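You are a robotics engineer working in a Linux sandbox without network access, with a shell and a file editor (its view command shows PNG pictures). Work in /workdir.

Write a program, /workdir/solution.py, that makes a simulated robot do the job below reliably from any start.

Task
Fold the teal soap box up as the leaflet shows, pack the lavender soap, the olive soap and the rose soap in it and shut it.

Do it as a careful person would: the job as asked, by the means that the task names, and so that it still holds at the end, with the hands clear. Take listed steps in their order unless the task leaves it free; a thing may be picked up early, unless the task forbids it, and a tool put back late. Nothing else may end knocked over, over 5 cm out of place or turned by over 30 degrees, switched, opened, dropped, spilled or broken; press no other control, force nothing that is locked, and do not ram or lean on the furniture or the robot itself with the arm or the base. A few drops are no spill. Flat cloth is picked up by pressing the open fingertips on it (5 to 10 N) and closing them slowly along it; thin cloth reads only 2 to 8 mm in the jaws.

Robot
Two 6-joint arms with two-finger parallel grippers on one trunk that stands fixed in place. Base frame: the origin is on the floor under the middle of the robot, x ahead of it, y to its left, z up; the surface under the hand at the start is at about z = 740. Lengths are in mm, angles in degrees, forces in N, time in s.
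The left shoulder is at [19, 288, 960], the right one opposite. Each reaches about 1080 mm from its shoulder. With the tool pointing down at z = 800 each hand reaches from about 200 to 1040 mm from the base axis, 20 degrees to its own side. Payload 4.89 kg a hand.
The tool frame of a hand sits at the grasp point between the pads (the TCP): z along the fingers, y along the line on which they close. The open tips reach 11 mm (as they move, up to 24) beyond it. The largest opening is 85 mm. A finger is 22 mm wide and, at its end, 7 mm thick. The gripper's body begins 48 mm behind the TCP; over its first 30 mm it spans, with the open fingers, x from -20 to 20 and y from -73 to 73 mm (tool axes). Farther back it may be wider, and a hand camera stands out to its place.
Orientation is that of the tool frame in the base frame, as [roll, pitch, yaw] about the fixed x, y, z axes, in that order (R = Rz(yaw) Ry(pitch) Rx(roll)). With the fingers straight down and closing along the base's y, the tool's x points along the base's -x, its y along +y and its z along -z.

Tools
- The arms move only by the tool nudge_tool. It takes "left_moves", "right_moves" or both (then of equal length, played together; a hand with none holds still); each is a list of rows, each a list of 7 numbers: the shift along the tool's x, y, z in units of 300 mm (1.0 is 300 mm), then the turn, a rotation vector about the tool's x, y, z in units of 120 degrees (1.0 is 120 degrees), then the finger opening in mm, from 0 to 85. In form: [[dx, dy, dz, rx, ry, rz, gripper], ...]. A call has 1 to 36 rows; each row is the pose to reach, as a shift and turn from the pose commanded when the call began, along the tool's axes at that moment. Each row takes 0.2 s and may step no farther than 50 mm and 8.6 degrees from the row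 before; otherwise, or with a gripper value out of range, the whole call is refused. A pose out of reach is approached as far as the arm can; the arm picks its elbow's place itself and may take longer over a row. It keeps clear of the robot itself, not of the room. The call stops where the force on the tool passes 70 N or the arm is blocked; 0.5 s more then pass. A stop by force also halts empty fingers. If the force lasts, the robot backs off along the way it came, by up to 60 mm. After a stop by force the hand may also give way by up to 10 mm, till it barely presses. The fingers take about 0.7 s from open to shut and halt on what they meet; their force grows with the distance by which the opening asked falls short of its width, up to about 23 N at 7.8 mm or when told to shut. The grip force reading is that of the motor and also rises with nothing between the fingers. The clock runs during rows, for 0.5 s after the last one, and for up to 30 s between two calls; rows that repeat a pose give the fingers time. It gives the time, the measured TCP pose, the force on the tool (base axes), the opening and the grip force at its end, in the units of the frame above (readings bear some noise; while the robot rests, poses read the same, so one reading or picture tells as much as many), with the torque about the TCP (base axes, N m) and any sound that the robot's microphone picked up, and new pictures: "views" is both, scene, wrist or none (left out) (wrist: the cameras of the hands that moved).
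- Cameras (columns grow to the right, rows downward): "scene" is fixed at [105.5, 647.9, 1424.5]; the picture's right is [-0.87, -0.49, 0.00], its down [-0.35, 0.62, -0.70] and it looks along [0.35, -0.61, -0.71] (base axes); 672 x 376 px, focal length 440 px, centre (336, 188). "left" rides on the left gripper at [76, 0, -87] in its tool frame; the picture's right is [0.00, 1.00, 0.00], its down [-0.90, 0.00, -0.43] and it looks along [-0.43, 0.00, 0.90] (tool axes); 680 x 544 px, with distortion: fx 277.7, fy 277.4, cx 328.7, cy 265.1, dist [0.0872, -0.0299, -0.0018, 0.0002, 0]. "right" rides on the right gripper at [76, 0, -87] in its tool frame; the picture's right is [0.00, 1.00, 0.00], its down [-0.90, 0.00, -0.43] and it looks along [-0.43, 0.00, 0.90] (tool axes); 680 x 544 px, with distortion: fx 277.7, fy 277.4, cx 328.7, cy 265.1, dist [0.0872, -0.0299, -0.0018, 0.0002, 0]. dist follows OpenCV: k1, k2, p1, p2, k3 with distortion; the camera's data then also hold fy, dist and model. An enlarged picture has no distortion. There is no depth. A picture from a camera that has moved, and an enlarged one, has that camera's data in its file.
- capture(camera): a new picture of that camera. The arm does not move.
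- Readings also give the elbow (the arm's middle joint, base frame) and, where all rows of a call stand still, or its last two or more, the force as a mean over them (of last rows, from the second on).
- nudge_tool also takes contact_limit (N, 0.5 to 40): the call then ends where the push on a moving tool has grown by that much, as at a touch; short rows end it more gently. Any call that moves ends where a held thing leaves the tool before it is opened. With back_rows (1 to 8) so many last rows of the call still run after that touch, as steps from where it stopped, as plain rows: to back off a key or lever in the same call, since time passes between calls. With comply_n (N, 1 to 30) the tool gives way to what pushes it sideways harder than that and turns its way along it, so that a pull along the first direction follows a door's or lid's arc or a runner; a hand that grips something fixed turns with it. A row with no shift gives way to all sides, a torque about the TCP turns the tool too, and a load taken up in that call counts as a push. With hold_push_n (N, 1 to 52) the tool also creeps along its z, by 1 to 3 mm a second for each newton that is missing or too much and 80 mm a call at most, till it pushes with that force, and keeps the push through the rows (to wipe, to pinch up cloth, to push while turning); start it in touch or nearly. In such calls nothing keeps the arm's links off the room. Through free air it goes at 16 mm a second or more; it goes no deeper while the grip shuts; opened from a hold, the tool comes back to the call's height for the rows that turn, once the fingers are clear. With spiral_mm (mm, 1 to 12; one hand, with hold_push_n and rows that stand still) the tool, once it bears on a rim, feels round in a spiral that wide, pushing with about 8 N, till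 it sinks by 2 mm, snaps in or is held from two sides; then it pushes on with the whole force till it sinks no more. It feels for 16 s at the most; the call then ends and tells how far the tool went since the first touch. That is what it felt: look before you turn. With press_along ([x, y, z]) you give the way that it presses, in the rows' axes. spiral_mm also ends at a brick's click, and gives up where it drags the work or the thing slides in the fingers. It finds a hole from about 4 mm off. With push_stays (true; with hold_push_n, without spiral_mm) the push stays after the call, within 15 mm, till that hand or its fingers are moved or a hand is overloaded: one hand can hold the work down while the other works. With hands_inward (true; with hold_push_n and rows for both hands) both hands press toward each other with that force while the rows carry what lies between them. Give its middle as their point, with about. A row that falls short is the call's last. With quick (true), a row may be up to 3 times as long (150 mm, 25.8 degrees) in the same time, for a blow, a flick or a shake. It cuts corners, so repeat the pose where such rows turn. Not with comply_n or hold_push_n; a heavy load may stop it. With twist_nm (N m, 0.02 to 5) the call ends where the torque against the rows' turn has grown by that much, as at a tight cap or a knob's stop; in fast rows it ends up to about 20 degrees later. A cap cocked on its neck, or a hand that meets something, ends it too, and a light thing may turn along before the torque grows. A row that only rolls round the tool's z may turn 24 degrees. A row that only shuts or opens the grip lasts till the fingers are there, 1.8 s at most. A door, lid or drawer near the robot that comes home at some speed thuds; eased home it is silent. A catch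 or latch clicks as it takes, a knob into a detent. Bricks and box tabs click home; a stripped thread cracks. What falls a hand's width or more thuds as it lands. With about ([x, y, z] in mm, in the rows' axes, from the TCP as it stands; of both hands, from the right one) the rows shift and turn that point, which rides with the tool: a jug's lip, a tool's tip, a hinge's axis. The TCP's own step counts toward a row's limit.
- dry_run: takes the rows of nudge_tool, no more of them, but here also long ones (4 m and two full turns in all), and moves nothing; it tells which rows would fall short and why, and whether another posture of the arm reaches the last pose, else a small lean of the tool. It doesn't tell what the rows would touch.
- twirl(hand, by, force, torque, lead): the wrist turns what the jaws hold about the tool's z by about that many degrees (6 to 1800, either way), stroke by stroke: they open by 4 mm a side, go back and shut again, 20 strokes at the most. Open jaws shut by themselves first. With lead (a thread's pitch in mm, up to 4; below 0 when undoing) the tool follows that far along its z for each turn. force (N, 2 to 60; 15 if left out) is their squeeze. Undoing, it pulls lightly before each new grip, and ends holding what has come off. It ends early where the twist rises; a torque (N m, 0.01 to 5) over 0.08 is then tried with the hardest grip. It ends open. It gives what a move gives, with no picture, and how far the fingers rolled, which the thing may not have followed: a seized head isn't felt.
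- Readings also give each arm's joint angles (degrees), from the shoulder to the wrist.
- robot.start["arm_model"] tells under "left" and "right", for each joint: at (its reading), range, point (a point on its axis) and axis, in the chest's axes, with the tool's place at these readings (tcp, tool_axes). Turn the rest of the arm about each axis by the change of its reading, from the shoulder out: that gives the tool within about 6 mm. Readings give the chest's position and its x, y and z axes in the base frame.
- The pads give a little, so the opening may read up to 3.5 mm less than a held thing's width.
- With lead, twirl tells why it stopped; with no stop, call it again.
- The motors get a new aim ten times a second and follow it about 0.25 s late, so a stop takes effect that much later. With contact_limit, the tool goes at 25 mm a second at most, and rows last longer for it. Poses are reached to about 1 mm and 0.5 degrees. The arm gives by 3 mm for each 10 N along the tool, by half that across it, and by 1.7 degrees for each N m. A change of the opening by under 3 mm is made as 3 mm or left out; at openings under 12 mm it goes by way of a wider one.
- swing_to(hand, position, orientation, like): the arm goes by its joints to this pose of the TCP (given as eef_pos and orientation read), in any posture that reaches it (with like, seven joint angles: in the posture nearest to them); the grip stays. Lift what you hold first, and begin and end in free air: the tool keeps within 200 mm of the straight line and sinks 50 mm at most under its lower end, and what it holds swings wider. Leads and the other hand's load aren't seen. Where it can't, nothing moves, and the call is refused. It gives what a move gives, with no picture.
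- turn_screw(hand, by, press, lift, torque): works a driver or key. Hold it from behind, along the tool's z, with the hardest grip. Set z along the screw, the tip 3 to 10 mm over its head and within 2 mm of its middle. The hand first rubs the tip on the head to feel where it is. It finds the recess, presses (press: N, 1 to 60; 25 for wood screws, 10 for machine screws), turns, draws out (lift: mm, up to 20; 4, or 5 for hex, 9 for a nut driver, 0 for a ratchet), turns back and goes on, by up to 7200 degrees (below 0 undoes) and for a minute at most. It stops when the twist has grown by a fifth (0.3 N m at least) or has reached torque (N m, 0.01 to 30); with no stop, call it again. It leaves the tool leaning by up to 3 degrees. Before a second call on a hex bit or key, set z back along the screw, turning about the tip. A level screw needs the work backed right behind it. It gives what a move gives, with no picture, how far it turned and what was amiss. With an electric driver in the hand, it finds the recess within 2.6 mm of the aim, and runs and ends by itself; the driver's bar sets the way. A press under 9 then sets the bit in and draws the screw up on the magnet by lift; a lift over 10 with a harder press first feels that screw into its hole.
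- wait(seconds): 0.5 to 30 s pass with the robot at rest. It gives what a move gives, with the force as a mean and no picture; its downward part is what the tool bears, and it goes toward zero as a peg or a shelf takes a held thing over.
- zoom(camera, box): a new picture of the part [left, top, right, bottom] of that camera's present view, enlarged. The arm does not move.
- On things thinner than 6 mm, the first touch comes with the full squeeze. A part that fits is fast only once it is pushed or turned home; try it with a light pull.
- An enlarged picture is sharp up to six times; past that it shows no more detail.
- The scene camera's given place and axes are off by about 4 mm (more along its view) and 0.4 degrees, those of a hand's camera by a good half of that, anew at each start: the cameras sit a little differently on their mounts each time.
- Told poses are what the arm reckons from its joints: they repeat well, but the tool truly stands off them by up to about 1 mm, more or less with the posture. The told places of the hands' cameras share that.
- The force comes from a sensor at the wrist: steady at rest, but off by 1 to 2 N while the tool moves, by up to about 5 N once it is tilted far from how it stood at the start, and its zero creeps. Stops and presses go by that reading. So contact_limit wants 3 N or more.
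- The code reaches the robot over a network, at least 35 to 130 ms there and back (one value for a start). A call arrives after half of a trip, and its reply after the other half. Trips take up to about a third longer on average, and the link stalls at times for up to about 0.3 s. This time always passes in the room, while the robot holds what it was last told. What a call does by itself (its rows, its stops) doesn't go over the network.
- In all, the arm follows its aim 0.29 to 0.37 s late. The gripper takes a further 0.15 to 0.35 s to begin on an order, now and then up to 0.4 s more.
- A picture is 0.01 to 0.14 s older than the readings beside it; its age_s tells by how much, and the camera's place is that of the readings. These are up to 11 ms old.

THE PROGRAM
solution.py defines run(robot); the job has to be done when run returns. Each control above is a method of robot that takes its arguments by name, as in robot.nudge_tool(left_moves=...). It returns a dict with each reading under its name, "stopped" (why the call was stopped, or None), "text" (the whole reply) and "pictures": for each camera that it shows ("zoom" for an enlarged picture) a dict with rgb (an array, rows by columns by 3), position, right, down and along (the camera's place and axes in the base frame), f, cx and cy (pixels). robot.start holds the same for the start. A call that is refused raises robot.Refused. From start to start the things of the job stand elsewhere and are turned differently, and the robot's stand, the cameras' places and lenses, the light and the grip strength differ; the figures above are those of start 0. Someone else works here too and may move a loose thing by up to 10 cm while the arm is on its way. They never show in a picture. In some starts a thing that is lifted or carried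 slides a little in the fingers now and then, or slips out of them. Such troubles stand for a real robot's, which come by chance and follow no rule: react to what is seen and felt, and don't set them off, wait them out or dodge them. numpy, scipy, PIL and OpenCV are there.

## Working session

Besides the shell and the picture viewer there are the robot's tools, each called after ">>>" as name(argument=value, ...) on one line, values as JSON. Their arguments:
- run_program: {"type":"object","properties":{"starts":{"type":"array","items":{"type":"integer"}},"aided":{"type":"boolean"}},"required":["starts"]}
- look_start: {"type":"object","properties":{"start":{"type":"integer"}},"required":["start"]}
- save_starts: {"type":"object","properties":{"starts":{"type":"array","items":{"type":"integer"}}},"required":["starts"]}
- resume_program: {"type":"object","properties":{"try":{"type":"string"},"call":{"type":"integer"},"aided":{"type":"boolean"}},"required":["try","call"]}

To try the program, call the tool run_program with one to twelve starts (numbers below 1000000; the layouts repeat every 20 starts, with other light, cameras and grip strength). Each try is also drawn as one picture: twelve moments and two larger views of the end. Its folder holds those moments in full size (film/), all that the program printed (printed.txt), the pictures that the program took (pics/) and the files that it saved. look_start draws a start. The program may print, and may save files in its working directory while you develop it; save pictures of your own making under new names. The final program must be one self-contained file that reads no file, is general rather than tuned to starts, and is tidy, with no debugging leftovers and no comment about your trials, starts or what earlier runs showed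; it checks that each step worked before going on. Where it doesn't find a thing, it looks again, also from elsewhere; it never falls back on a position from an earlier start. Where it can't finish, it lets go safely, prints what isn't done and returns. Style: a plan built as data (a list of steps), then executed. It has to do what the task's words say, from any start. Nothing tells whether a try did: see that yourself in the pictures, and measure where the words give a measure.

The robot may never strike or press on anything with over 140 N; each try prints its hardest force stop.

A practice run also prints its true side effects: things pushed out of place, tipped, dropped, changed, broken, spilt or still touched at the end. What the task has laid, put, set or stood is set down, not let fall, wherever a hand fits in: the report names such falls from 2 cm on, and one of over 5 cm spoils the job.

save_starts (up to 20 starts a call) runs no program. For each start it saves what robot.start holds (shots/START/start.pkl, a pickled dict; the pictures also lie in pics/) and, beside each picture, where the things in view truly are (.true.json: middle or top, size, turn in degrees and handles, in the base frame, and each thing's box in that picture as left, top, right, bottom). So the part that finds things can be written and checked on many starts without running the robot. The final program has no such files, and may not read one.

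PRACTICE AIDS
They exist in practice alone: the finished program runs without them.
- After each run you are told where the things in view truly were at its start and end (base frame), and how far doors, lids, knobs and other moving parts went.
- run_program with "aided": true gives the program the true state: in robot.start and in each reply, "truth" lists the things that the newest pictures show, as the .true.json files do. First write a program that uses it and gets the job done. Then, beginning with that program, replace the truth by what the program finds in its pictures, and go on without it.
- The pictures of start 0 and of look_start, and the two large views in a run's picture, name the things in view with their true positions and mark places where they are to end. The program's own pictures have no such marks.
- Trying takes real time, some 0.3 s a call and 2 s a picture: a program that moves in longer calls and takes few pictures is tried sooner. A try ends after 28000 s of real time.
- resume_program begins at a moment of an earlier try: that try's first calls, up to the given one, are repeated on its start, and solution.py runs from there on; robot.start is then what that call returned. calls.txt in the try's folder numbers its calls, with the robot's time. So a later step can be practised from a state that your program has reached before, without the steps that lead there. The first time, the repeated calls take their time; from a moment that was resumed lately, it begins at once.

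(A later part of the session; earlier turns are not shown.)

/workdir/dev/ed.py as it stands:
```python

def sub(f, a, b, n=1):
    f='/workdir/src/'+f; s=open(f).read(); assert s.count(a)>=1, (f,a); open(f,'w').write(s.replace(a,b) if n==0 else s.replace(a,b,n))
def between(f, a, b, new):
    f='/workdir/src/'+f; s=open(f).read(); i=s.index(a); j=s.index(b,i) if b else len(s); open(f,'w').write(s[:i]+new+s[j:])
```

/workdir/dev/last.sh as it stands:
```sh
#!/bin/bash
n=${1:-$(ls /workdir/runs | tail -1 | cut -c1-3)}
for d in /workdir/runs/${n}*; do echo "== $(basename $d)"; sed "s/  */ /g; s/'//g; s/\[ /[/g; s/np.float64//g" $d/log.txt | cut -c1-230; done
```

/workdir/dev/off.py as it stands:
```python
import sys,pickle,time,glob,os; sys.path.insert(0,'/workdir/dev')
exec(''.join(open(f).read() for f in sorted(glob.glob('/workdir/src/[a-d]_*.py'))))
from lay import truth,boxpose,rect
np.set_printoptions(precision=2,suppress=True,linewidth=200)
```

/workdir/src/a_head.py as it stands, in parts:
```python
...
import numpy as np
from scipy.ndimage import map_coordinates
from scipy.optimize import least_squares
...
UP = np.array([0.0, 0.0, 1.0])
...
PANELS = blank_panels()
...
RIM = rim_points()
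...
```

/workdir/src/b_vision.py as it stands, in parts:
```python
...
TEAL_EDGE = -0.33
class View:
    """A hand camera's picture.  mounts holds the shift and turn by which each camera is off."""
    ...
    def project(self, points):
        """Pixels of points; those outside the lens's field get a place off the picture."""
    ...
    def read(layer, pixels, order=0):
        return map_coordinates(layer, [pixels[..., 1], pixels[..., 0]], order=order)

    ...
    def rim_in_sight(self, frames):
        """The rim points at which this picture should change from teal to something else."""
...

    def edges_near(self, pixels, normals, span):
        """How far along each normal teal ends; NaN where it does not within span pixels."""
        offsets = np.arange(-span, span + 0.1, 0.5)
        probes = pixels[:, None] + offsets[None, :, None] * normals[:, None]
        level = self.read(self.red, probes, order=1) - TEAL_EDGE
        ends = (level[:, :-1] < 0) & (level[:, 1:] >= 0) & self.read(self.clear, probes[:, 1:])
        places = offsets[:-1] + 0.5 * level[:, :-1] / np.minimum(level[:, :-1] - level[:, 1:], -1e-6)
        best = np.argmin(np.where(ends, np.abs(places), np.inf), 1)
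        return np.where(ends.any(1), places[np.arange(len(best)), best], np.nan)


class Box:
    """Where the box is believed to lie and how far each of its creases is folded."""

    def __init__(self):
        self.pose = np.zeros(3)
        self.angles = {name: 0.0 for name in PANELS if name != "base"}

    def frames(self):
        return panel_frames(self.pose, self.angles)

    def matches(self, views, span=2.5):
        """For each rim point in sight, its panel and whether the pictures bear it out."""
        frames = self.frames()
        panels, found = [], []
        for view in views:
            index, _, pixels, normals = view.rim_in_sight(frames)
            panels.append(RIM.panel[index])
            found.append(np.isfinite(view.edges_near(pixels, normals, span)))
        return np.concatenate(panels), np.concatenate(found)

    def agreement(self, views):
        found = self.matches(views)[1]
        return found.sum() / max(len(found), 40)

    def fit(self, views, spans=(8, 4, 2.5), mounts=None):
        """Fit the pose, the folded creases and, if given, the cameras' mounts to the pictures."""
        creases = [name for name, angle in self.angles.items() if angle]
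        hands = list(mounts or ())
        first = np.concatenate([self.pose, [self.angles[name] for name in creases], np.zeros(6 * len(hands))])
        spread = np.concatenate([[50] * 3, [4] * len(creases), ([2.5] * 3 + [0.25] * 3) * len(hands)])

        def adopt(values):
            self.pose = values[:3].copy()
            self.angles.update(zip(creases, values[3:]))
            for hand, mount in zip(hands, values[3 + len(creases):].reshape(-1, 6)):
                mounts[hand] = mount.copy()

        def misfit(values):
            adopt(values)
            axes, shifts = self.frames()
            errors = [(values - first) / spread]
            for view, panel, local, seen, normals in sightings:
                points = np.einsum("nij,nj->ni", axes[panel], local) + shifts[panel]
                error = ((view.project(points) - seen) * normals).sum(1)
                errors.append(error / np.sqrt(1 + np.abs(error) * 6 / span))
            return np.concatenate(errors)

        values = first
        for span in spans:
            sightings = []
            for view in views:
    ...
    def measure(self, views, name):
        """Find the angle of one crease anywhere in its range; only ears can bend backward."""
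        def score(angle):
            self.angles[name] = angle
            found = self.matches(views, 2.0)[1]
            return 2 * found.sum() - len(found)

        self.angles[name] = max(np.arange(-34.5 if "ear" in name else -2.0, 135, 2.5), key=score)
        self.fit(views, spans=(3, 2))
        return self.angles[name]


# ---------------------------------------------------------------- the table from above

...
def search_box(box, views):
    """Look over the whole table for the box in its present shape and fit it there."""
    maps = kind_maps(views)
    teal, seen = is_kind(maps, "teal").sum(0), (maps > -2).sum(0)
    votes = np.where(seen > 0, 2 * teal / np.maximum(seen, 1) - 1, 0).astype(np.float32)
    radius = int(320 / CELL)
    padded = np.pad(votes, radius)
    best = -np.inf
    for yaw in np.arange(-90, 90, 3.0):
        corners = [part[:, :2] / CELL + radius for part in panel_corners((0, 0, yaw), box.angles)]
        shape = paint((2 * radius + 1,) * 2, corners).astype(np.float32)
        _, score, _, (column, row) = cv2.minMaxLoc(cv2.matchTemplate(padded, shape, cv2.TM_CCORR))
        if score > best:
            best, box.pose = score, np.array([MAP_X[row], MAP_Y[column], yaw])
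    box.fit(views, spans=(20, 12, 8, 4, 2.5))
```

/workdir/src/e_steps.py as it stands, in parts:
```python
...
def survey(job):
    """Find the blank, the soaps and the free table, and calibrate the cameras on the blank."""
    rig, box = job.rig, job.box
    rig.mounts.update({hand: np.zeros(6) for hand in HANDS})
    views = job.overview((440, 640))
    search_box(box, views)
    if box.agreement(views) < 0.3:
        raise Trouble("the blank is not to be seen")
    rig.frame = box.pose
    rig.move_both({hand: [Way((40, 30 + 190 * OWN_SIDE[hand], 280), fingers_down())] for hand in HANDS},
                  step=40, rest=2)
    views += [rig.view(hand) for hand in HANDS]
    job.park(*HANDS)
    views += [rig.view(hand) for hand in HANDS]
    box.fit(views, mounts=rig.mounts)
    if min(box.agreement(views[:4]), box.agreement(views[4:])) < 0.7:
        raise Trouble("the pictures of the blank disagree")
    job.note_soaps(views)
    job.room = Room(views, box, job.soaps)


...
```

>>> run_program(starts=[15,3], aided=true)

```text
start 15: the program ran to its end; ended at 748 s after 285 calls; force stops 0; side effects: wr gift box is still touched; picture: runs/034_start15/film.png
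truly, at the start (base frame, mm): teal soap box middle [475.0, 259.0, 741.0], turned 15.0 degrees; lavender soap middle [327.0, -66.0, 749.0], turned 169.0 degrees; teal soap box inside top [475.0, 260.0, 743.0], turned 15.0 degrees; olive soap middle [364.0, -239.0, 749.0], turned -33.0 degrees; rose soap middle [440.0, 18.0, 749.0], turned 112.0 degrees; teal soap box right back ear middle [572.0, 380.0, 741.0], turned to 0.0 degrees (shut 90.0, open 0.0); teal soap box right lid wing middle [539.0, 467.0, 741.0], turned to 0.0 degrees (shut 90.0, open 0.0); teal soap box right side middle [595.0, 290.0, 741.0], turned to 0.0 degrees (shut 90.0, open 0.0); teal soap box back wall middle [451.0, 350.0, 741.0], turned to -0.0 degrees (shut 90.0, open 0.0); teal soap box lid middle [429.0, 436.0, 741.0], turned to 0.0 degrees (shut 90.0, open 0.0); teal soap box lid flap middle [408.0, 518.0, 741.0], turned to 0.0 degrees (shut 90.0, open 0.0); teal soap box right front ear middle [620.0, 196.0, 741.0], turned to -0.0 degrees (shut 90.0, open 0.0); teal soap box inner wall middle [512.0, 118.0, 741.0], turned to 0.0 degrees (shut 90.0, open 0.0); box leaflet middle [785.0, 103.0, 873.0], turned -107.0 degrees; teal soap box wall top middle [506.0, 142.0, 741.0], turned to -0.0 degrees (shut 90.0, open 0.0); teal soap box left lid wing middle [318.0, 410.0, 741.0], turned to 0.0 degrees (shut 90.0, open 0.0)
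truly, at the end (base frame, mm): teal soap box middle [504.0, 289.0, 741.0], turned 3.0 degrees; lavender soap middle [327.0, -66.0, 749.0], turned 169.0 degrees; teal soap box inside top [504.0, 290.0, 743.0], turned 3.0 degrees; olive soap middle [364.0, -239.0, 749.0], turned -33.0 degrees; rose soap middle [440.0, 18.0, 749.0], turned 112.0 degrees; teal soap box inner wall middle [507.0, 224.0, 765.0], turned to 91.9 degrees (shut 90.0, open 0.0); teal soap box front wall middle [508.0, 217.0, 764.0], turned to 89.3 degrees (shut 90.0, open 0.0); teal soap box wall top middle [507.0, 220.0, 787.0], turned to 87.2 degrees (shut 90.0, open 0.0); teal soap box right front ear middle [580.0, 224.0, 764.0], turned to 89.6 degrees (shut 90.0, open 0.0); teal soap box left front ear middle [434.0, 217.0, 764.0], turned to 89.6 degrees (shut 90.0, open 0.0); teal soap box right side middle [606.0, 293.0, 764.0], turned to 89.9 degrees (shut 90.0, open 0.0); teal soap box left side middle [403.0, 284.0, 764.0], turned to 89.9 degrees (shut 90.0, open 0.0); teal soap box back wall middle [500.0, 376.0, 758.0], turned to 45.2 degrees (shut 90.0, open 0.0); teal soap box right back ear middle [577.0, 360.0, 764.0], turned to 91.2 degrees (shut 90.0, open 0.0); teal soap box left back ear middle [425.0, 353.0, 764.0], turned to 91.0 degrees (shut 90.0, open 0.0); teal soap box lid flap middle [495.0, 484.0, 887.0], turned to 45.0 degrees (shut 90.0, open 0.0)
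truly, parts that move: teal soap box right back ear turns from 90 (shut) to 0 (open) degrees: 0 at the start, -27.9 to 154.9 on the way, 91.2 at the end; teal soap box right lid wing turns from 90 (shut) to 0 (open) degrees: 0 at the start, 0 to 152.6 on the way, 90.8 at the end; teal soap box right side turns from 90 (shut) to 0 (open) degrees: 0 at the start, 0 to 146.5 on the way, 89.9 at the end; teal soap box back wall turns from 90 (shut) to 0 (open) degrees: -0 at the start, -0.1 to 90.3 on the way, 45.2 at the end; teal soap box lid turns from 90 (shut) to 0 (open) degrees: 0 at the start, -1.4 to 8.3 on the way, 8.3 at the end; teal soap box lid flap turns from 90 (shut) to 0 (open) degrees: 0 at the start, 0 to 88.9 on the way, 45 at the end; teal soap box right front ear turns from 90 (shut) to 0 (open) degrees: -0 at the start, -27.9 to 152 on the way, 89.6 at the end; teal soap box inner wall turns from 90 (shut) to 0 (open) degrees: 0 at the start, 0 to 109.6 on the way, 91.9 at the end

start 3: the program ran to its end; ended at 809 s after 334 calls; force stops 0; side effects: none; picture: runs/034_start3/film.png
truly, at the start (base frame, mm): teal soap box middle [534.0, 33.0, 741.0], turned 21.0 degrees; lavender soap middle [403.0, -207.0, 749.0], turned 162.0 degrees; teal soap box inside top [533.0, 35.0, 743.0], turned 21.0 degrees; olive soap middle [400.0, -334.0, 749.0], turned -162.0 degrees; rose soap middle [621.0, -293.0, 749.0], turned 55.0 degrees; teal soap box back wall middle [500.0, 121.0, 741.0], turned to -0.0 degrees (shut 90.0, open 0.0); teal soap box right side middle [650.0, 79.0, 741.0], turned to 0.0 degrees (shut 90.0, open 0.0); teal soap box right back ear middle [615.0, 166.0, 741.0], turned to 0.0 degrees (shut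 90.0, open 0.0); teal soap box front wall middle [569.0, -54.0, 741.0], turned to -0.0 degrees (shut 90.0, open 0.0); teal soap box wall top middle [578.0, -78.0, 741.0], turned to -0.0 degrees (shut 90.0, open 0.0); teal soap box right front ear middle [685.0, -11.0, 741.0], turned to -0.0 degrees (shut 90.0, open 0.0); teal soap box lid middle [467.0, 204.0, 741.0], turned to -0.0 degrees (shut 90.0, open 0.0); teal soap box left side middle [418.0, -12.0, 741.0], turned to 0.0 degrees (shut 90.0, open 0.0); teal soap box left back ear middle [384.0, 75.0, 741.0], turned to 0.0 degrees (shut 90.0, open 0.0); teal soap box right lid wing middle [572.0, 248.0, 741.0], turned to 0.0 degrees (shut 90.0, open 0.0); teal soap box inner wall middle [587.0, -102.0, 741.0], turned to 0.0 degrees (shut 90.0, open 0.0)
truly, at the end (base frame, mm): teal soap box middle [543.0, 32.0, 741.0], turned 16.0 degrees; teal soap box wall top middle [563.0, -33.0, 787.0], turned to 88.5 degrees (shut 90.0, open 0.0); teal soap box front wall middle [564.0, -37.0, 764.0], turned to 89.3 degrees (shut 90.0, open 0.0); teal soap box inner wall middle [562.0, -30.0, 765.0], turned to 90.6 degrees (shut 90.0, open 0.0); teal soap box lid flap middle [560.0, -25.0, 762.0], turned to 84.2 degrees (shut 90.0, open 0.0); teal soap box lid middle [541.0, 39.0, 783.0], turned to 95.4 degrees (shut 90.0, open 0.0); teal soap box left lid wing middle [449.0, 10.0, 766.0], turned to 89.2 degrees (shut 90.0, open 0.0); teal soap box left side middle [446.0, 4.0, 764.0], turned to 89.7 degrees (shut 90.0, open 0.0); teal soap box right side middle [641.0, 61.0, 764.0], turned to 89.8 degrees (shut 90.0, open 0.0); teal soap box back wall middle [523.0, 102.0, 764.0], turned to 87.4 degrees (shut 90.0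, open 0.0); box leaflet middle [898.0, -78.0, 873.0], turned -92.0 degrees
truly, parts that move: teal soap box back wall turns from 90 (shut) to 0 (open) degrees: -0 at the start, -0.1 to 90.6 on the way, 87.4 at the end; teal soap box right side turns from 90 (shut) to 0 (open) degrees: 0 at the start, 0 to 146.6 on the way, 89.8 at the end; teal soap box right back ear turns from 90 (shut) to 0 (open) degrees: 0 at the start, -27.9 to 154.2 on the way, 89.4 at the end; teal soap box front wall turns from 90 (shut) to 0 (open) degrees: -0 at the start, -0 to 90.8 on the way, 89.3 at the end; teal soap box wall top turns from 90 (shut) to 0 (open) degrees: -0 at the start, -0 to 97.6 on the way, 88.5 at the end; teal soap box right front ear turns from 90 (shut) to 0 (open) degrees: -0 at the start, -28 to 154.2 on the way, 89.6 at the end; teal soap box lid turns from 90 (shut) to 0 (open) degrees: -0 at the start, -2.1 to 95.4 on the way, 95.4 at the end; teal soap box left side turns from 90 (shut) to 0 (open) degrees: 0 at the start, 0 to 146 on the way, 89.7 at the end
```

```bash
cd /workdir && dev/last.sh
```

```text
== 034_start15
0 look over the table t0.0 [0. 0. 0.]
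1 slide the blank to where there is room t15.3 [474.2 257.9 14.6]
 hold [0.6 -34.7 2.4] [-2.7 -2.1 10.9]
 hold [0.4 199.6 2.3] [-1.4 0.7 11. ]
 drag [496. 280. 0.] [-4.3 -2.6 11. ] [-1.3 -2.5 12.4] [-1.1 199.5 2. ] [0. -35.8 2.6]
 got [494.7 281.5 4.8] [0. 7.4]
 hold [-0.2 -34.5 2.4] [-2.5 -2.7 11.2]
 hold [0.8 200.2 2.1] [-2. -0.6 10.8]
 drag [496. 280. 0.] [-6. 0.3 12.8] [4.3 3.1 11.3] [-0.5 199.7 2.2] [1.7 -33.7 2.6]
 got [495.4 280.5 3.5] [0. 1.7]
2 fold the far side up t83.5 [495.4 280.5 3.5]
 L15 0.98 e[-0.4 -0.4 0.1] 
 L16 0.96 e[-0.7 -0.7 0.2] fs=86/86.9 
3 fold the near side up t143.2 [495.3 281.3 3.7]
 L17 0.96 e[-0.7 -0.8 0.2] 
 L18 0.96 e[-0.5 -0.6 -0.1] ns=88/86.9 
4 fold the near back ear in t199.3 [498.5 282.4 3.4]
 L19 0.95 e[-0.4 -0.6 -0. ] nbe=-14/-13.0 
 L20 0.95 e[-0.4 -0.6 0. ] nbe=94/91.1 
5 fold the far back ear in t228.6 [498.6 282.4 3.4]
 L21 0.95 e[-0.3 -0.9 -0.1] fbe=-14/-13.0 nbe95/91
 L22 0.96 e[-0.5 -0.4 -0.1] fbe=93/91.3 nbe96/91
6 fold the far front ear in t262.6 [498.5 282.6 3.3]
 L23 0.89 e[-1.1 -0.4 -0.2] ffe=-13/-13.0 nbe96/91
 L24 0.92 e[0.2 -0.3 0. ] ffe=89/89.3 nbe96/91
7 fold the near front ear in t304.8 [499.2 282.7 2.9]
 L25 0.95 e[0.8 -1.4 -0.2] nfe=-13/-12.9 nbe96/91
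 L26 0.91 e[-0.4 -0.8 -0.1] nfe=90/90.2 nbe96/91
8 raise the front wall t339.8 [499.6 283.2 2.7]
 L27 0.93 e[-0.6 -0.8 -0.1] nbe96/91
 L28 0.97 e[-0.5 -1.6 -0.1] FW=51/50.4 nbe96/91
9 tuck the inner wall in over the ears t412.1 [500.5 284.4 2.7]
 L29 0.97 e[-0.5 -1.4 -0.2] nbe96/91
 tuck gap 9.3 [0.3 3.7 2.7]
 L30 1.00 e[-0.5 -0.9 0.1] nbe96/91
10 click the tabs home t460.7 [501.5 285.1 2.4]
 text: [heard: click, click]
 L32 0.94 e[-0.5 -1.7 0.2] 
11 make room for the work on the lid t474.6 [501.5 285.3 2.5]
12 fold the far wing up t476.4 [501.5 285.3 2.5]
 L35 0.97 e[-0.4 -1.4 0.2] nbe97/91
 L36 0.98 e[-0.6 -1.8 0. ] fw=91/90.8 nbe97/91
13 fold the near wing up t534.5 [502.4 286.2 2.9]
 L37 0.98 e[-0.6 -0.9 -0. ] nbe97/91
 L38 0.97 e[-0.5 -1.1 0.3] nw=3/0.1 nbe97/91
 L39 0.98 e[-1.3 -0.8 -0. ] nw=93/91.3 nbe97/91
14 crease the flap t635.8 [503.7 287.2 2.3]
 L40 0.98 e[-1.4 -0.8 -0. ] nbe98/91
 L41 0.97 e[-1. -2.1 0.1] flap=45/45.1 nbe98/91
15 raise the back wall t680.0 [504. 285.9 2.3]
 L42 0.96 e[-1. -1.6 0.1] nbe98/91
 L43 0.88 e[-0.4 -2. -0.1] bw=26/26.4 nbe98/91
 L44 0.29 e[1.6 6.8 0.3] bw=48/45.2 flap41/45 nbe98/91
TROUBLE the box does not look as expected
end {iw: 91.9, lid: 0.0, wt: 87.2, flap: 45.0, FW: 89.3, fw: 90.8, ffe: 89.6, bw: 45.2, fbe: 91.2, nw: 91.3, nfe: 89.6, nbe: 91.0, ns: 89.9, fs: 89.9}
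== 034_start3
0 look over the table t0.0 [0. 0. 0.]
1 slide the blank to where there is room t14.1 [533.7 33.4 21.3]
 hold [0.4 -34.8 3.1] [-3.5 -0.1 11.3]
 hold [-0.5 200.1 3. ] [-1.1 1.4 11. ]
 drag [536. 32. 9.] [-6.8 -1.2 12.8] [3.8 2.5 10.6] [-1.2 199.6 3.1] [2.3 -34.4 3. ]
 got [534.5 32. 17.9] [0. 0.]
2 fold the far side up t48.3 [534.5 32. 17.9]
 L13 0.97 e[-0.3 -0.2 -0.1] 
 L14 0.97 e[-0.4 -0.1 0. ] fs=87/87.0 
3 fold the near side up t106.7 [534.6 31.9 18.1]
 L15 0.97 e[-0.5 -0.2 -0. ] 
 L16 0.97 e[-0.1 0.2 -0.1] ns=87/86.5 
4 fold the near back ear in t163.1 [538.9 33.2 17.4]
 L17 0.97 e[-0.1 0.2 -0.1] nbe=-13/-12.6 
 L18 0.95 e[-0.3 0.4 -0.1] nbe=92/89.9 
5 fold the far back ear in t192.1 [538.7 33.4 17.4]
 L19 0.95 e[-0.5 0.2 -0.1] fbe=-14/-13.1 
 L20 0.96 e[-0.2 -0. -0.2] fbe=92/91.1 
6 fold the far front ear in t225.8 [537.8 33. 17.4]
 L21 0.88 e[-0.5 1. -0.2] ffe=-14/-13.1 
 L22 0.90 e[-0.6 0.5 -0.4] ffe=88/91.2 
7 fold the near front ear in t267.7 [538.4 33.5 16.9]
 L23 0.90 e[-0.6 0.7 -0.5] nfe=-13/-12.6 
 L24 0.94 e[-0.1 0.3 0. ] nfe=90/92.2 
8 raise the front wall t301.0 [538.9 33.3 16.8]
 L25 0.97 e[-0.1 0.3 0.1] 
 L26 0.93 e[1.9 -5.9 -0.2] FW=61/51.6 iw-5/5 nfe85/92 ffe84/91
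9 tuck the inner wall in over the ears t371.6 [541.9 27.1 16.6]
 L27 0.92 e[1.8 -5.9 -0.1] FW62/52 iw-7/5 nfe84/92 ffe83/91
 tuck gap 9.2 [6.4 10.8 0.7]
 L28 0.97 e[-0.5 0.6 0. ] 
10 click the tabs home t421.2 [541.5 31.6 16.3]
 text: [heard: click, click]
 L30 0.93 e[-0.4 0.2 0.1] iw95/91
11 make room for the work on the lid t435.1 [540.6 32.2 16.4]
12 fold the far wing up t437.6 [540.7 32.4 16.4]
 L33 0.97 e[-0.7 0. 0.1] iw95/91
 L34 0.97 e[-0.1 -0.5 -0.2] fw=94/93.2 iw95/91 nbe94/90
13 fold the near wing up t494.9 [540.9 32.5 16.6]
 L35 0.97 e[0. 0.5 -0.2] iw95/91 nbe94/90
 L36 0.98 e[-0.5 -0.1 -0.2] nw=91/89.4 iw95/91 nbe94/90
14 crease the flap t549.1 [542.5 32.9 16.1]
 L37 0.98 e[-0.5 -0. -0.1] iw95/91 nbe94/90
 L38 0.97 e[-0.3 -1. -0.2] flap=45/44.5 iw95/91 nbe95/90
15 raise the back wall t592.1 [542.7 32. 16.1]
 L39 0.97 e[-0.4 -0. -0.1] iw95/91 nbe95/90
 L40 0.86 e[-0.6 -0.6 -0.1] bw=23/24.7 iw95/91 nbe95/90
 L41 0.94 e[1.5 -2.5 -0.3] bw=45/45.2 iw95/91 flap40/44 nbe95/90
16 pack the lavender soap t658.2 [544.5 30.5 16. ]
 L43 0.95 e[-0.3 0.5 -0.1] iw95/91 flap40/44
 L45 0.93 e[-0.4 1. -0.3] iw95/91 flap40/44
 soap [-59.8 9. ]
17 pack the olive soap t687.1 [542.6 34. 16. ]
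 L47 0.96 e[-0.3 0.3 -0.1] iw95/91 flap39/44
 L49 0.93 e[-0.4 0.9 -0.2] wt84/88 iw95/91 flap39/44
 soap [-1.6 6. ]
18 pack the rose soap t719.2 [542.6 33.9 16.1]
 L51 0.95 e[-0.4 0.9 -0.1] wt84/88 iw95/91 flap39/44
 L53 0.95 e[-0.5 1. -0.2] wt84/88 iw95/91 flap39/44
 soap [56.6 7.7]
19 shut the lid t749.9 [542.5 34. 16.1]
 L55 0.96 e[-0.2 0.3 -0.2] wt84/88 iw95/91 flap38/44
 45 l[0.3 24.5 98.7] F[-0.2 0.6 3. ] r[0.2 -61. 54.7] F[-1.9 5. 19.3] {lid: 42.8, flap: 44.5, bw: 90.6} [543. 33.]
 27 l[0.9 13.4 82.9] F[-1.1 0.2 4.1] r[-0.4 -116.3 80.8] F[-0.7 0.5 -0.3] {lid: 60.3, flap: 44.5, bw: 90.6} [543. 32.]
 tuck l[0.8 15.3 86. ] F[-3.1 7.4 13. ] r[-0.2 -72. 58.8] F[-0.5 -6.1 0.6] {lid: 56.3, flap: 92.8, bw: 90.6} [543. 32.]
 19 l[1. 10.4 76.4] F[-1.5 2.6 8.2] r[-0.6 -71.1 49.5] F[-0.8 -2.4 0.1] {lid: 67.2, flap: 102.8, bw: 90.5} [543. 32.]
 11 l[1.3 9.2 68.6] F[-1.5 2. 7.3] r[-0.6 -71.2 49.5] F[-0.9 -2.2 -1.1] {lid: 76.7, flap: 102.6, bw: 89.7} [543. 32.]
 off l[1.3 8.7 68.1] F[-0.8 1.7 5.2] r[0.4 -129. 121.4] F[-0.9 0.9 -0.5] {lid: 77.1, flap: 96.2, bw: 89.8} [543. 32.]
 -4 l[1. 7.2 52.7] F[-0.8 1.3 5.2] r[0.2 -128.9 121.1] F[-0.9 0.9 -0.4] {lid: 93.7, flap: 86.2, bw: 89.1} [543. 32.]
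 L57 0.96 e[0.4 0.7 -0.1] lid=85/95.4 wt84/88 iw95/91 flap89/84
TROUBLE the lid has sprung open
end {iw: 90.6, lid: 95.4, wt: 88.5, flap: 84.2, FW: 89.3, fw: 93.1, ffe: 89.6, bw: 45.1, fbe: 91.0, nw: 89.2, nfe: 89.6, nbe: 89.8, ns: 89.7, fs: 89.8}
```

View /workdir/runs/034_start3/film.png

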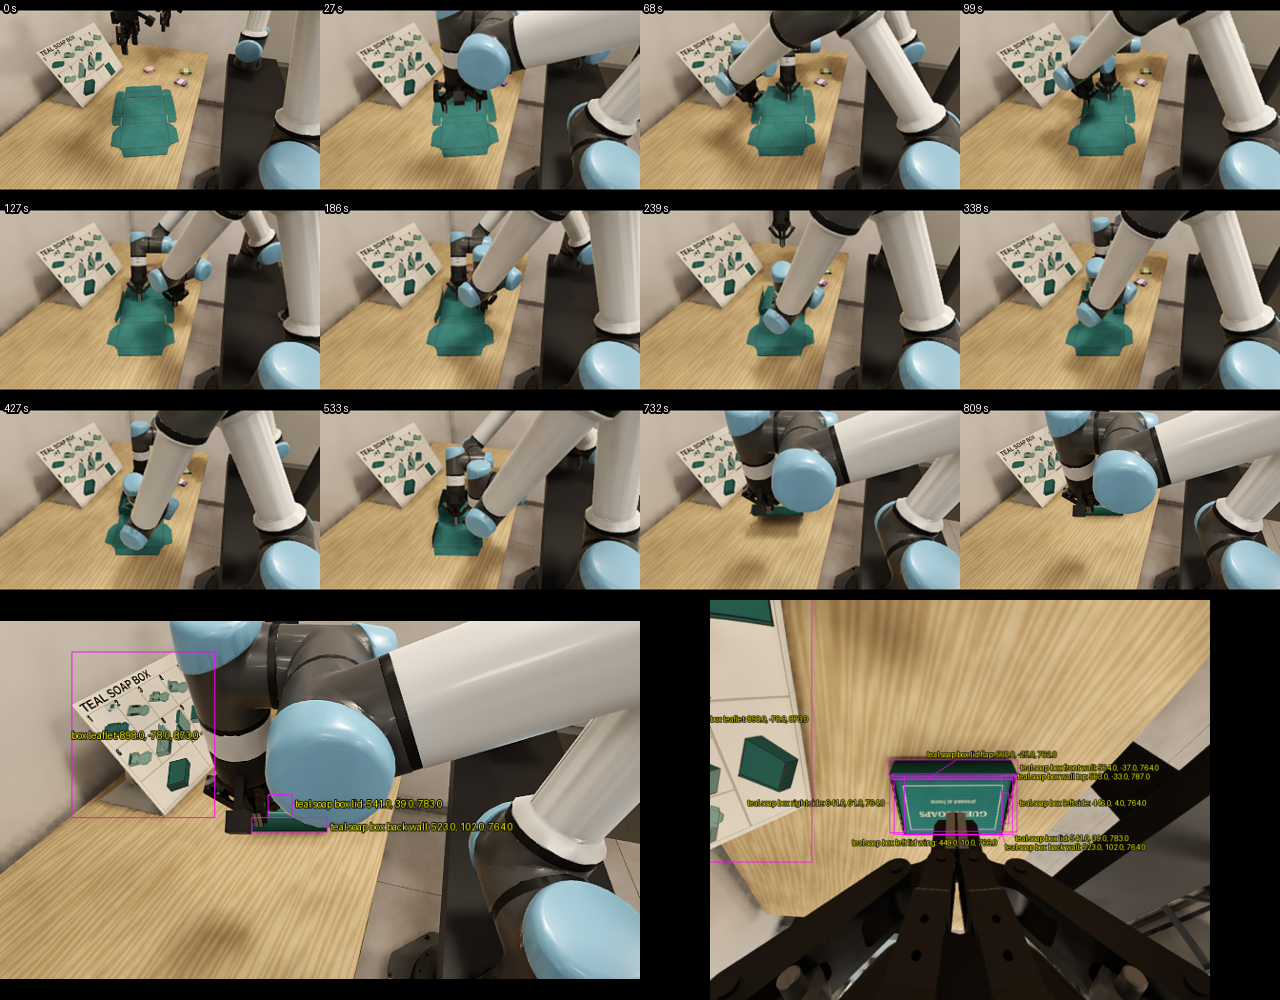

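```bash
cd /workdir
cat > dev/ov.py <<'E'
exec(open('/workdir/dev/off.py').read())
def load(run,n):
    d=pickle.load(open('/workdir/runs/%s/look%03d.pkl'%(run,n),'rb'))
    views=[View(p,h,d['mounts']) for h,p,t in d['views']]
    b=Box(); b.pose=d['before'][0].copy(); b.angles=dict(d['before'][1])
    tp=[t[0] for h,p,t in d['views'] if t[0] is not None]
    return b,views,d,(tp[0] if tp else None)
def overlay(b,v,scale=1.5,span=2.5):
    im=cv2.resize(v.lens['rgb'][:330,:,::-1].copy(),None,fx=scale,fy=scale,interpolation=cv2.INTER_CUBIC)
    idx,_,px,nm=v.rim_in_sight(b.frames()); off=v.edges_near(px,nm,span)
    for p,o in zip(px,off): cv2.circle(im,tuple(np.int32((p+.5)*scale)),1,(0,255,255) if np.isfinite(o) else (0,0,255),-1)
    return im
E
python3 - <<'E'
exec(open('/workdir/dev/ov.py').read())
ims=[]
for run,n in (('034_start3',26),('034_start15',44)):
    b,views,d,tp=load(run,n)
    t=Box(); t.pose=tp; t.angles=dict(b.angles); t.angles.update(d['truth'])
    b.measure(views,d['crease']); b.fit(views)
    print(b.pose-tp,{k:round(b.angles[k]-t.angles[k],1) for k in b.angles if abs(b.angles[k]-t.angles[k])>2},b.agreement(views),t.agreement(views))
    ims.append(np.hstack([overlay(b,views[0],1.1),overlay(t,views[0],1.1)]))
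cv2.imwrite('/tmp/o.png',np.vstack(ims))
E
```

```text
[ 1.87 -5.87 -0.18] {'front wall': np.float64(9.8), 'wall top': np.float64(-3.5), 'inner wall': np.float64(-10.0), 'near front ear': np.float64(-7.0), 'near back ear': np.float64(3.5), 'far front ear': np.float64(-7.0)} 0.9315068493150684 0.791907514450867
[1.57 6.77 0.3 ] {'front wall': np.float64(-2.5), 'wall top': np.float64(-2.4), 'inner wall': np.float64(3.1), 'back wall': np.float64(2.3), 'flap': np.float64(-4.4), 'near back ear': np.float64(7.2), 'far back ear': np.float64(3.2)} 0.2893081761006289 0.7129629629629629
```

View /tmp/o.png

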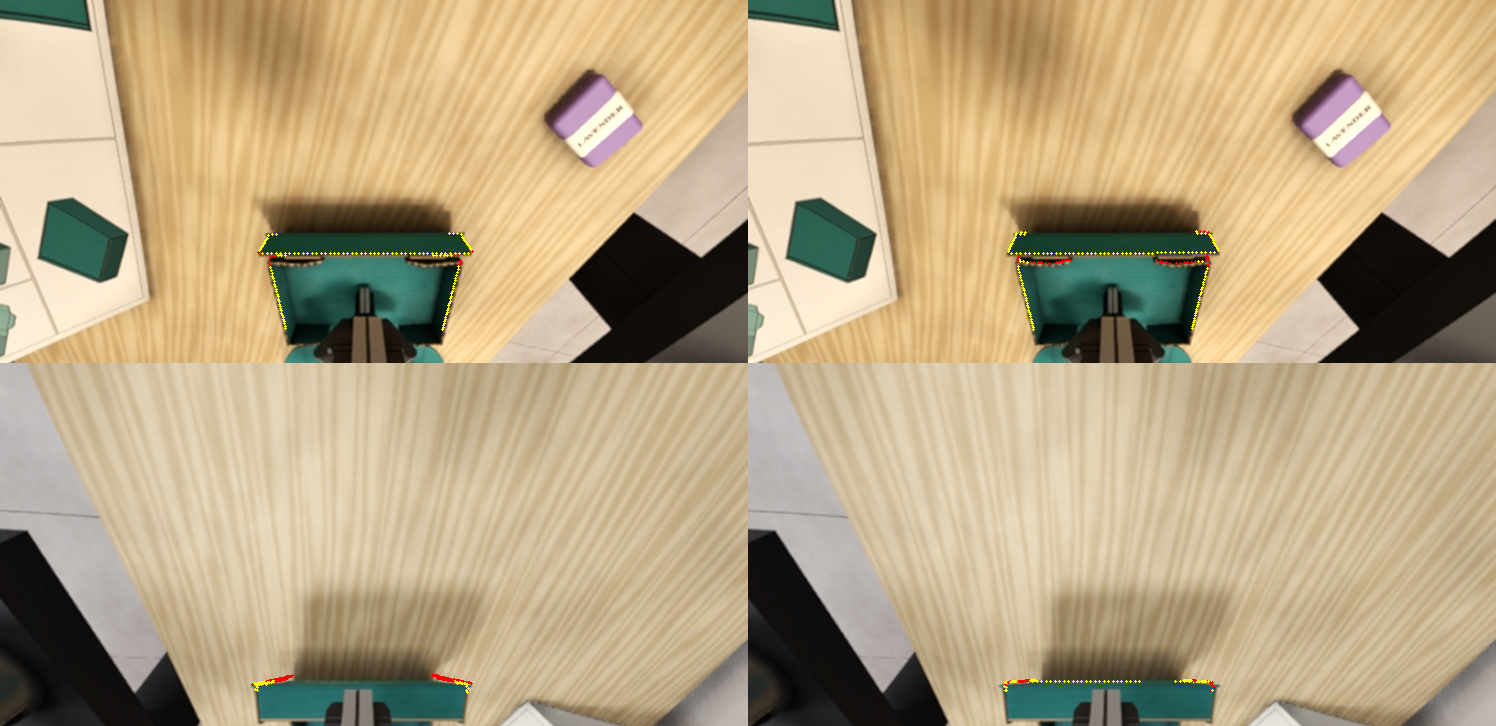

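```bash
cd /workdir && python3 - <<'E'
exec(open('dev/ed.py').read())
sub('b_vision.py','''    def fit(self, views, spans=(8, 4, 2.5), mounts=None):
        """Fit the pose, the folded creases and, if given, the cameras' mounts to the pictures."""
        creases = [name for name, angle in self.angles.items() if angle]
''','''    def fit(self, views, creases=(), spans=(8, 4, 2.5), mounts=None):
        """Fit the pose, these creases and, if given, the cameras' mounts to the pictures."""
''')
sub('b_vision.py','self.fit(views, spans=(3, 2))','self.fit(views, [name], spans=(3, 2))')
E
cat > dev/t3.py <<'E'
exec(open('/workdir/dev/ov.py').read())
from multiprocessing import Pool
def one(a):
    run,n=a; rng=np.random.default_rng(n)
    b,views,d,tp=load(run,n)
    if tp is None: return None
    tr=d['truth']; c=d['crease']
    if max(abs(b.angles[k]-tr[k]) for k in tr if k!=c)>20: return None
    out=[]
    for mode in (0,1):
        b.pose=d['before'][0].copy(); b.angles=dict(d['before'][1])
        if mode:
            for k in b.angles:
                if k!=c and k in tr and b.angles[k]: b.angles[k]=tr[k]+rng.normal()*2
        if c: b.measure(views,c)
        b.fit(views,[k for k in b.angles if b.angles[k]] if mode==0 else [c] if c else [])
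        out.append([*(b.pose-tp),b.angles[c]-tr[c] if c in tr else 0,b.agreement(views)])
    return run,n,c,np.array(out)
jobs=[(f.split('/')[-2],int(f[-7:-4])) for f in sorted(glob.glob('/workdir/runs/03[14]*/look*.pkl'))]
R=[r for r in Pool(8).map(one,jobs) if r]
A=np.array([r[3] for r in R]); print(len(R)); print('rms',np.sqrt((A**2).mean(0)))
for r in R:
    if np.abs(r[3][1,:2]).max()>2 or abs(r[3][1,3])>4 or r[3][1,4]<0.8: print(r[0],r[1],r[2],r[3][0],r[3][1])
E
nproc; time python3 dev/t3.py
```

```text
2
90
rms [[0.72 1.35 0.19 1.12 0.94]
 [1.05 1.72 0.27 1.61 0.92]]
031_start13 26 near front ear [ 1.27  1.19 -0.04 -1.67  0.92] [ 2.81 -0.36 -0.81 -4.02  0.95]
031_start15 27 far back ear [-1.37 -1.05 -0.05 -1.04  0.95] [-2.07 -1.08 -0.21 -0.77  0.94]
031_start15 34 front wall [-1.35 -2.2  -0.24  1.61  0.94] [-1.87 -2.74 -0.39  1.88  0.92]
031_start15 35 None [-1.25 -1.69 -0.2   0.    0.94] [-2.18 -0.74 -0.16  0.    0.91]
034_start15 23 far front ear [-1.17 -0.34 -0.16  0.25  0.89] [-2.57 -0.73  0.27  1.55  0.91]
034_start15 28 front wall [-0.49 -1.76 -0.13  0.7   0.98] [ 0.43 -2.82 -0.18  1.63  0.96]
034_start15 43 back wall [-0.38 -2.08 -0.08 -0.39  0.88] [-0.58 -2.56 -0.19 -0.73  0.88]
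034_start15 44 back wall [1.5  7.18 0.32 2.4  0.29] [ 1.77 -5.82 -0.77 -1.11  0.94]
034_start3 26 front wall [ 0.35 -0.3  -0.22  3.18  0.82] [ 1.9  -9.64 -0.18  9.97  0.83]
034_start3 27 None [ 1.85 -5.9  -0.14  0.    0.92] [ 4.36 -6.71 -0.27  0.    0.67]
034_start3 41 back wall [ 1.57 -2.56 -0.27 -0.17  0.93] [ 1.74 -2.49 -0.36 -0.17  0.95]
034_start3 43 None [-0.25  0.47 -0.15  0.    0.95] [-0.05  0.91 -0.35  0.    0.8 ]
034_start3 47 None [-0.29  0.3  -0.14  0.    0.96] [-0.38  0.84 -0.04  0.    0.71]
034_start3 49 None [-0.36  0.89 -0.19  0.    0.93] [-0.29  0.31 -0.28  0.    0.79]
034_start3 55 None [-0.24  0.29 -0.16  0.    0.96] [ 0.67  1.91 -0.25  0.    0.75]
real	0m25.195s
user	0m49.272s
sys	0m0.494s
```

```bash
cd /workdir && cat > dev/t3.py <<'E'
exec(open('/workdir/dev/ov.py').read())
from multiprocessing import Pool
src=open('/workdir/src/b_vision.py').read()
src=src[src.index('class Box'):src.index('# ---------------------------------------------------------------- the table from')]
src=src.replace('[[50] * 3, [4] * len(creases)','[self.P, [4 if n==self.C else self.A for n in creases]').replace('self.fit(views, [name], spans=(3, 2))','self.fit(views, [k for k in self.angles if self.angles[k]], spans=(3, 2))')
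exec(src)
MODES=[(50,4),(50,1),(1,4),(1,1),(0.5,1),(0.5,0.5),(0.3,0.5)]
def one(a):
    run,n=a
    b,views,d,tp=load(run,n)
    if tp is None: return None
    tr=d['truth']; c=d['crease']
    if max(abs(b.angles[k]-tr[k]) for k in tr if k!=c)>20 or (run,n) in (('034_start15',44),): return None
    out=[]
    for P,A in MODES:
        rng=np.random.default_rng(n)
        b.pose=tp+rng.normal(size=3)*(1.5,1.5,0.4); b.angles=dict(d['before'][1]); b.P=[P,P,P/3]; b.A=A; b.C=c
        for k in b.angles:
            if k!=c and k in tr and b.angles[k]: b.angles[k]=tr[k]+rng.normal()*2
        if c: b.measure(views,c)
        b.fit(views,[k for k in b.angles if b.angles[k]])
        out.append([*(b.pose-tp),b.angles[c]-tr[c] if c in tr else 0,b.agreement(views)])
    return run,n,c,np.array(out)
jobs=[(f.split('/')[-2],int(f[-7:-4])) for f in sorted(glob.glob('/workdir/runs/03[14]*/look*.pkl'))]
R=[r for r in Pool(2).map(one,jobs) if r]
A=np.array([r[3] for r in R]); print(len(R))
for i,m in enumerate(MODES): print(m,np.sqrt((A[:,i]**2).mean(0)),np.abs(A[:,i,:4]).max(0),A[:,i,4].min())
for r in R:
    if np.abs(r[3][4,:2]).max()>2.5 or abs(r[3][4,3])>4 or r[3][4,4]<0.8: print(r[0],r[1],r[2],r[3][0],r[3][4])
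E
time OMP_NUM_THREADS=1 python3 dev/t3.py
```

```text
89
(50, 4) [ 0.67  1.32  0.23 13.27  0.94] [ 1.51  9.16  1.3  83.64] 0.6464646464646465
(50, 1) [ 0.84  1.69  0.39 13.29  0.94] [ 3.64 12.21  3.11 82.83] 0.625
(1, 4) [ 0.72  1.03  0.19 13.23  0.94] [ 2.51  5.85  0.6  83.86] 0.4375
(1, 1) [ 0.75  1.04  0.21 13.12  0.94] [ 2.42  5.03  0.64 83.23] 0.4785714285714286
(0.5, 1) [ 0.82  0.99  0.24 13.2   0.94] [ 2.06  4.67  0.61 83.66] 0.39705882352941174
(0.5, 0.5) [ 0.84  1.    0.25 13.19  0.93] [ 2.21  4.63  0.63 83.52] 0.12408759124087591
(0.3, 0.5) [ 1.02  1.21  0.29 13.27  0.91] [ 2.96  4.73  0.81 84.51] 0.14074074074074075
031_start13 26 near front ear [  0.72   0.8    0.04 -62.5    0.99] [ -2.02  -2.46   0.47 -62.5    0.8 ]
031_start15 32 near front ear [  0.49  -0.91  -0.22 -83.64   0.87] [  0.19  -0.76  -0.19 -83.66   0.85]
034_start15 20 near back ear [-0.4  -0.6  -0.01  4.62  0.95] [-0.24 -0.58  0.05  4.37  0.95]
034_start15 26 near front ear [ -0.17  -0.86  -0.22 -64.7    0.88] [ -2.06  -3.12   0.55 -64.7    0.92]
034_start3 26 front wall [ 0.44 -9.16 -1.3  22.3   0.65] [-1.61 -4.67  0.5  17.98  0.4 ]
034_start3 27 None [ 0.33 -0.58 -0.24  0.    0.81] [0.55 0.9  0.24 0.   0.79]
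real	1m30.238s
user	2m51.366s
sys	0m0.398s
```

```bash
cd /workdir && python3 - <<'E'
exec(open('dev/ed.py').read())
between('b_vision.py','    def matches(self','# ---------------------------------------------------------------- the table from above','''    def matches(self, views, span=2.5):
        """For each rim point in sight, whether the pictures bear it out."""
        frames = self.frames()
        return np.concatenate([np.isfinite(view.edges_near(*view.rim_in_sight(frames)[2:], span)) for view in views])

    def agreement(self, views):
        found = self.matches(views)
        return found.sum() / max(len(found), 40)

    def evidence(self, views, span):
        """Edges that are found and card that looks teal count for the present shape, others against."""
        found, frames = self.matches(views, span), self.frames()
        return 1.5 * found.sum() - 0.5 * len(found) + sum(view.teal_within(frames) for view in views) / 25

    def fit(self, views, spans=(8, 4, 2.5), leeway=1.5, loose=(), mounts=None):
        """Fit the pose, the folded creases and, if given, the cameras' mounts to the pictures."""
        creases = [name for name, angle in self.angles.items() if angle]
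        hands = list(mounts or ())
        first = np.concatenate([self.pose, [self.angles[name] for name in creases], np.zeros(6 * len(hands))])
        spread = np.concatenate([[leeway, leeway, leeway / 3], [4 if name in loose else 1 for name in creases],
                                 ([2.5] * 3 + [0.25] * 3) * len(hands)])

        def adopt(values):
            self.pose = values[:3].copy()
            self.angles.update(zip(creases, values[3:]))
            for hand, mount in zip(hands, values[3 + len(creases):].reshape(-1, 6)):
                mounts[hand] = mount.copy()

        def misfit(values):
            adopt(values)
            axes, shifts = self.frames()
            errors = [(values - first) / spread]
            for view, panel, local, seen, normals in sightings:
                points = np.einsum("nij,nj->ni", axes[panel], local) + shifts[panel]
                error = ((view.project(points) - seen) * normals).sum(1)
                errors.append(error / np.sqrt(1 + np.abs(error) * 6 / span))
            return np.concatenate(errors)

        values = first
        for span in spans:
            sightings = []
            for view in views:
                index, faces, pixels, normals = view.rim_in_sight(self.frames())
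                offsets = view.edges_near(pixels, normals, span)
                found = np.isfinite(offsets)
                local = RIM.point[index] + faces[:, None] * UP
                seen = pixels + offsets[:, None] * normals
                sightings.append((view, RIM.panel[index][found], local[found], seen[found], normals[found]))
            values = least_squares(misfit, values, max_nfev=8, x_scale=np.minimum(spread, 3)).x
            adopt(values)

    def measure(self, views, name):
        """Find the angle of one crease anywhere in its range; only ears can bend backward."""
        pose, angles = self.pose, self.angles

        def trial(angle, refit):
            self.pose, self.angles = pose.copy(), {**angles, name: angle}
            if refit:
                self.fit(views, spans=(5, 2.5), loose=[name])
            return self.evidence(views, 2.0 if refit else 3.5), self.pose, self.angles

        tried = np.arange(-34.5 if "ear" in name else -2.0, 135, 2.5)
        scores = np.array([trial(angle, False)[0] for angle in tried])
        peaks = np.flatnonzero(scores == maximum_filter1d(scores, 7))
        best = sorted(peaks, key=lambda peak: -scores[peak])[:3]
        _, self.pose, self.angles = max((trial(tried[peak], True) for peak in best), key=lambda entry: entry[0])


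''')
sub('a_head.py','import map_coordinates','import map_coordinates, maximum_filter1d')
sub('b_vision.py','''    def edges_near(self''','''    def teal_within(self, frames):
        """The teal pixels less the other ones inside the outline of the box."""
        points = np.einsum("nij,nj->ni", frames[0][RIM.panel], RIM.point) + frames[1][RIM.panel]
        pixels, inside = self.project(points), np.zeros(self.red.shape, np.uint8)
        for index in range(len(PANELS)):
            outline = pixels[(RIM.panel == index) & (pixels[:, 0] != -50)]
            if len(outline) > 2:
                cv2.fillPoly(inside, [np.int32(np.round(outline))], 1)
        colours = self.red[(inside > 0) & self.clear]
        return np.count_nonzero(colours < TEAL_EDGE) - np.count_nonzero(colours > TEAL_EDGE / 3)

    def edges_near(self''')
sub('b_vision.py','box.fit(views, spans=(20, 12, 8, 4, 2.5))','box.fit(views, spans=(20, 12, 8, 4, 2.5), leeway=50)')
sub('e_steps.py','box.fit(views, mounts=rig.mounts)','box.fit(views, leeway=50, mounts=rig.mounts)')
E
cat > dev/t3.py <<'E'
exec(open('/workdir/dev/ov.py').read())
from multiprocessing import Pool
def one(a):
    run,n=a
    b,views,d,tp=load(run,n)
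    if tp is None: return None
    tr=d['truth']; c=d['crease']
    if not c or max(abs(b.angles[k]-tr[k]) for k in tr if k!=c)>20: return None
    out=[]
    for seed in range(3):
        rng=np.random.default_rng(n+100*seed); t=time.time()
        b.pose=tp+rng.normal(size=3)*(1.5,1.5,0.4); b.angles=dict(d['before'][1])
        for k in b.angles:
            if k!=c and k in tr and b.angles[k]: b.angles[k]=tr[k]+rng.normal()*2
        b.measure(views,c)
        out.append([*(b.pose-tp),b.angles[c]-tr[c] if c in tr else 0,b.agreement(views),time.time()-t])
    return run,n,c,np.array(out)
jobs=[(f.split('/')[-2],int(f[-7:-4])) for f in sorted(glob.glob('/workdir/runs/%s*/look*.pkl'%sys.argv[1]))]
R=[r for r in Pool(2).map(one,jobs) if r]
A=np.vstack([r[3] for r in R]); print(len(R),np.sqrt((A**2).mean(0)))
for r in R:
  for o in r[3]:
    if np.abs(o[:2]).max()>2.7 or abs(o[3])>4.5 or o[4]<0.8: print(r[0],r[1],r[2],o)
E
time OMP_NUM_THREADS=1 python3 dev/t3.py '03[14]'
```

```text
55 [0.8  1.01 0.23 1.81 0.94 0.48]
031_start13 20 near back ear [ 0.49  0.28 -0.23  6.13  0.93  0.48]
031_start13 26 near front ear [-0.77 -0.79  0.29  5.39  0.85  0.47]
031_start15 26 near back ear [-0.45 -0.68  0.07  7.4   0.95  0.51]
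034_start15 28 front wall [-0.16 -3.05 -0.19 -0.82  0.94  0.48]
034_start15 38 near wing [-0.28 -0.96  0.28  8.44  0.98  0.55]
034_start15 38 near wing [-0.99 -1.05  0.    7.44  0.98  0.54]
034_start15 44 back wall [ 2.3  -3.38 -0.12  0.1   0.96  0.52]
034_start15 44 back wall [-0.96 -3.75  0.1   0.03  0.95  0.52]
034_start3 26 front wall [ 1.22 -1.39  0.07 -1.2   0.75  0.48]
real	0m41.693s
user	1m21.287s
sys	0m0.459s
```

```bash
cd /workdir && python3 - <<'E'
import pickle,glob,json,numpy as np
last=None
for f in sorted(glob.glob('runs/031_start13/look*.pkl')):
    d=pickle.load(open(f,'rb'))
    for h,p,(tp,ang,T) in d['views']:
        if 'lavender soap' in T and T['lavender soap']['centre']!=last:
            last=T['lavender soap']['centre']; print(f,h,last)
for f in sorted(glob.glob('runs/031_start13/state*.pkl'))[:5]:
    print(f,{k:v.round() for k,v in pickle.load(open(f,'rb'))[1].items()})
E
ls runs/031_start13/pics | head -40 | tr '\n' ' '; cat runs/031_start13/calls.txt | head -22
```

```text
runs/031_start13/look015.pkl left [344.0, -122.0, 749.0]
runs/031_start13/look028.pkl right [288.0, -132.0, 749.0]
runs/031_start13/state00.pkl {}
runs/031_start13/state01.pkl {'lavender': array([ 343., -123.,   80.]), 'olive': array([ 327., -267.,   75.]), 'rose': array([ 539., -142.,  172.])}
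runs/031_start13/state02.pkl {'lavender': array([ 346., -120.,   82.]), 'olive': array([ 327., -267.,   75.]), 'rose': array([ 541., -142.,  171.])}
runs/031_start13/state03.pkl {'lavender': array([ 346., -120.,   82.]), 'olive': array([ 327., -267.,   75.]), 'rose': array([ 541., -142.,  171.])}
runs/031_start13/state04.pkl {'lavender': array([ 346., -120.,   82.]), 'olive': array([ 327., -267.,   75.]), 'rose': array([ 541., -142.,  171.])}
000_left.json 000_left.png 000_right.json 000_right.png 000_scene.json 000_scene.png 003_left.json 003_left.png 004_right.json 004_right.png 007_left.json 007_left.png 008_right.json 008_right.png 010_left.json 010_left.png 011_right.json 011_right.png 014_left.json 014_left.png 015_right.json 015_right.png 017_left.json 017_left.png 018_right.json 018_right.png 035_left.json 035_left.png 036_right.json 036_right.png 052_left.json 052_left.png 053_right.json 053_right.png 059_left.json 059_left.png 082_left.json 082_left.png 088_left.json 088_left.png 1 1.8 s nudge_tool
2 4.0 s nudge_tool
3 4.1 s capture
4 4.2 s capture
5 6.4 s nudge_tool
6 6.5 s capture
7 6.7 s capture
8 10.5 s nudge_tool
9 10.6 s capture
10 10.7 s capture
11 15.2 s nudge_tool
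12 15.2 s capture
13 15.4 s capture
14 19.1 s nudge_tool
15 19.1 s capture
16 19.3 s capture
17 22.0 s nudge_tool
18 24.2 s nudge_tool
19 29.0 s nudge_tool
20 31.7 s nudge_tool
21 33.7 s nudge_tool
22 38.5 s nudge_tool
```

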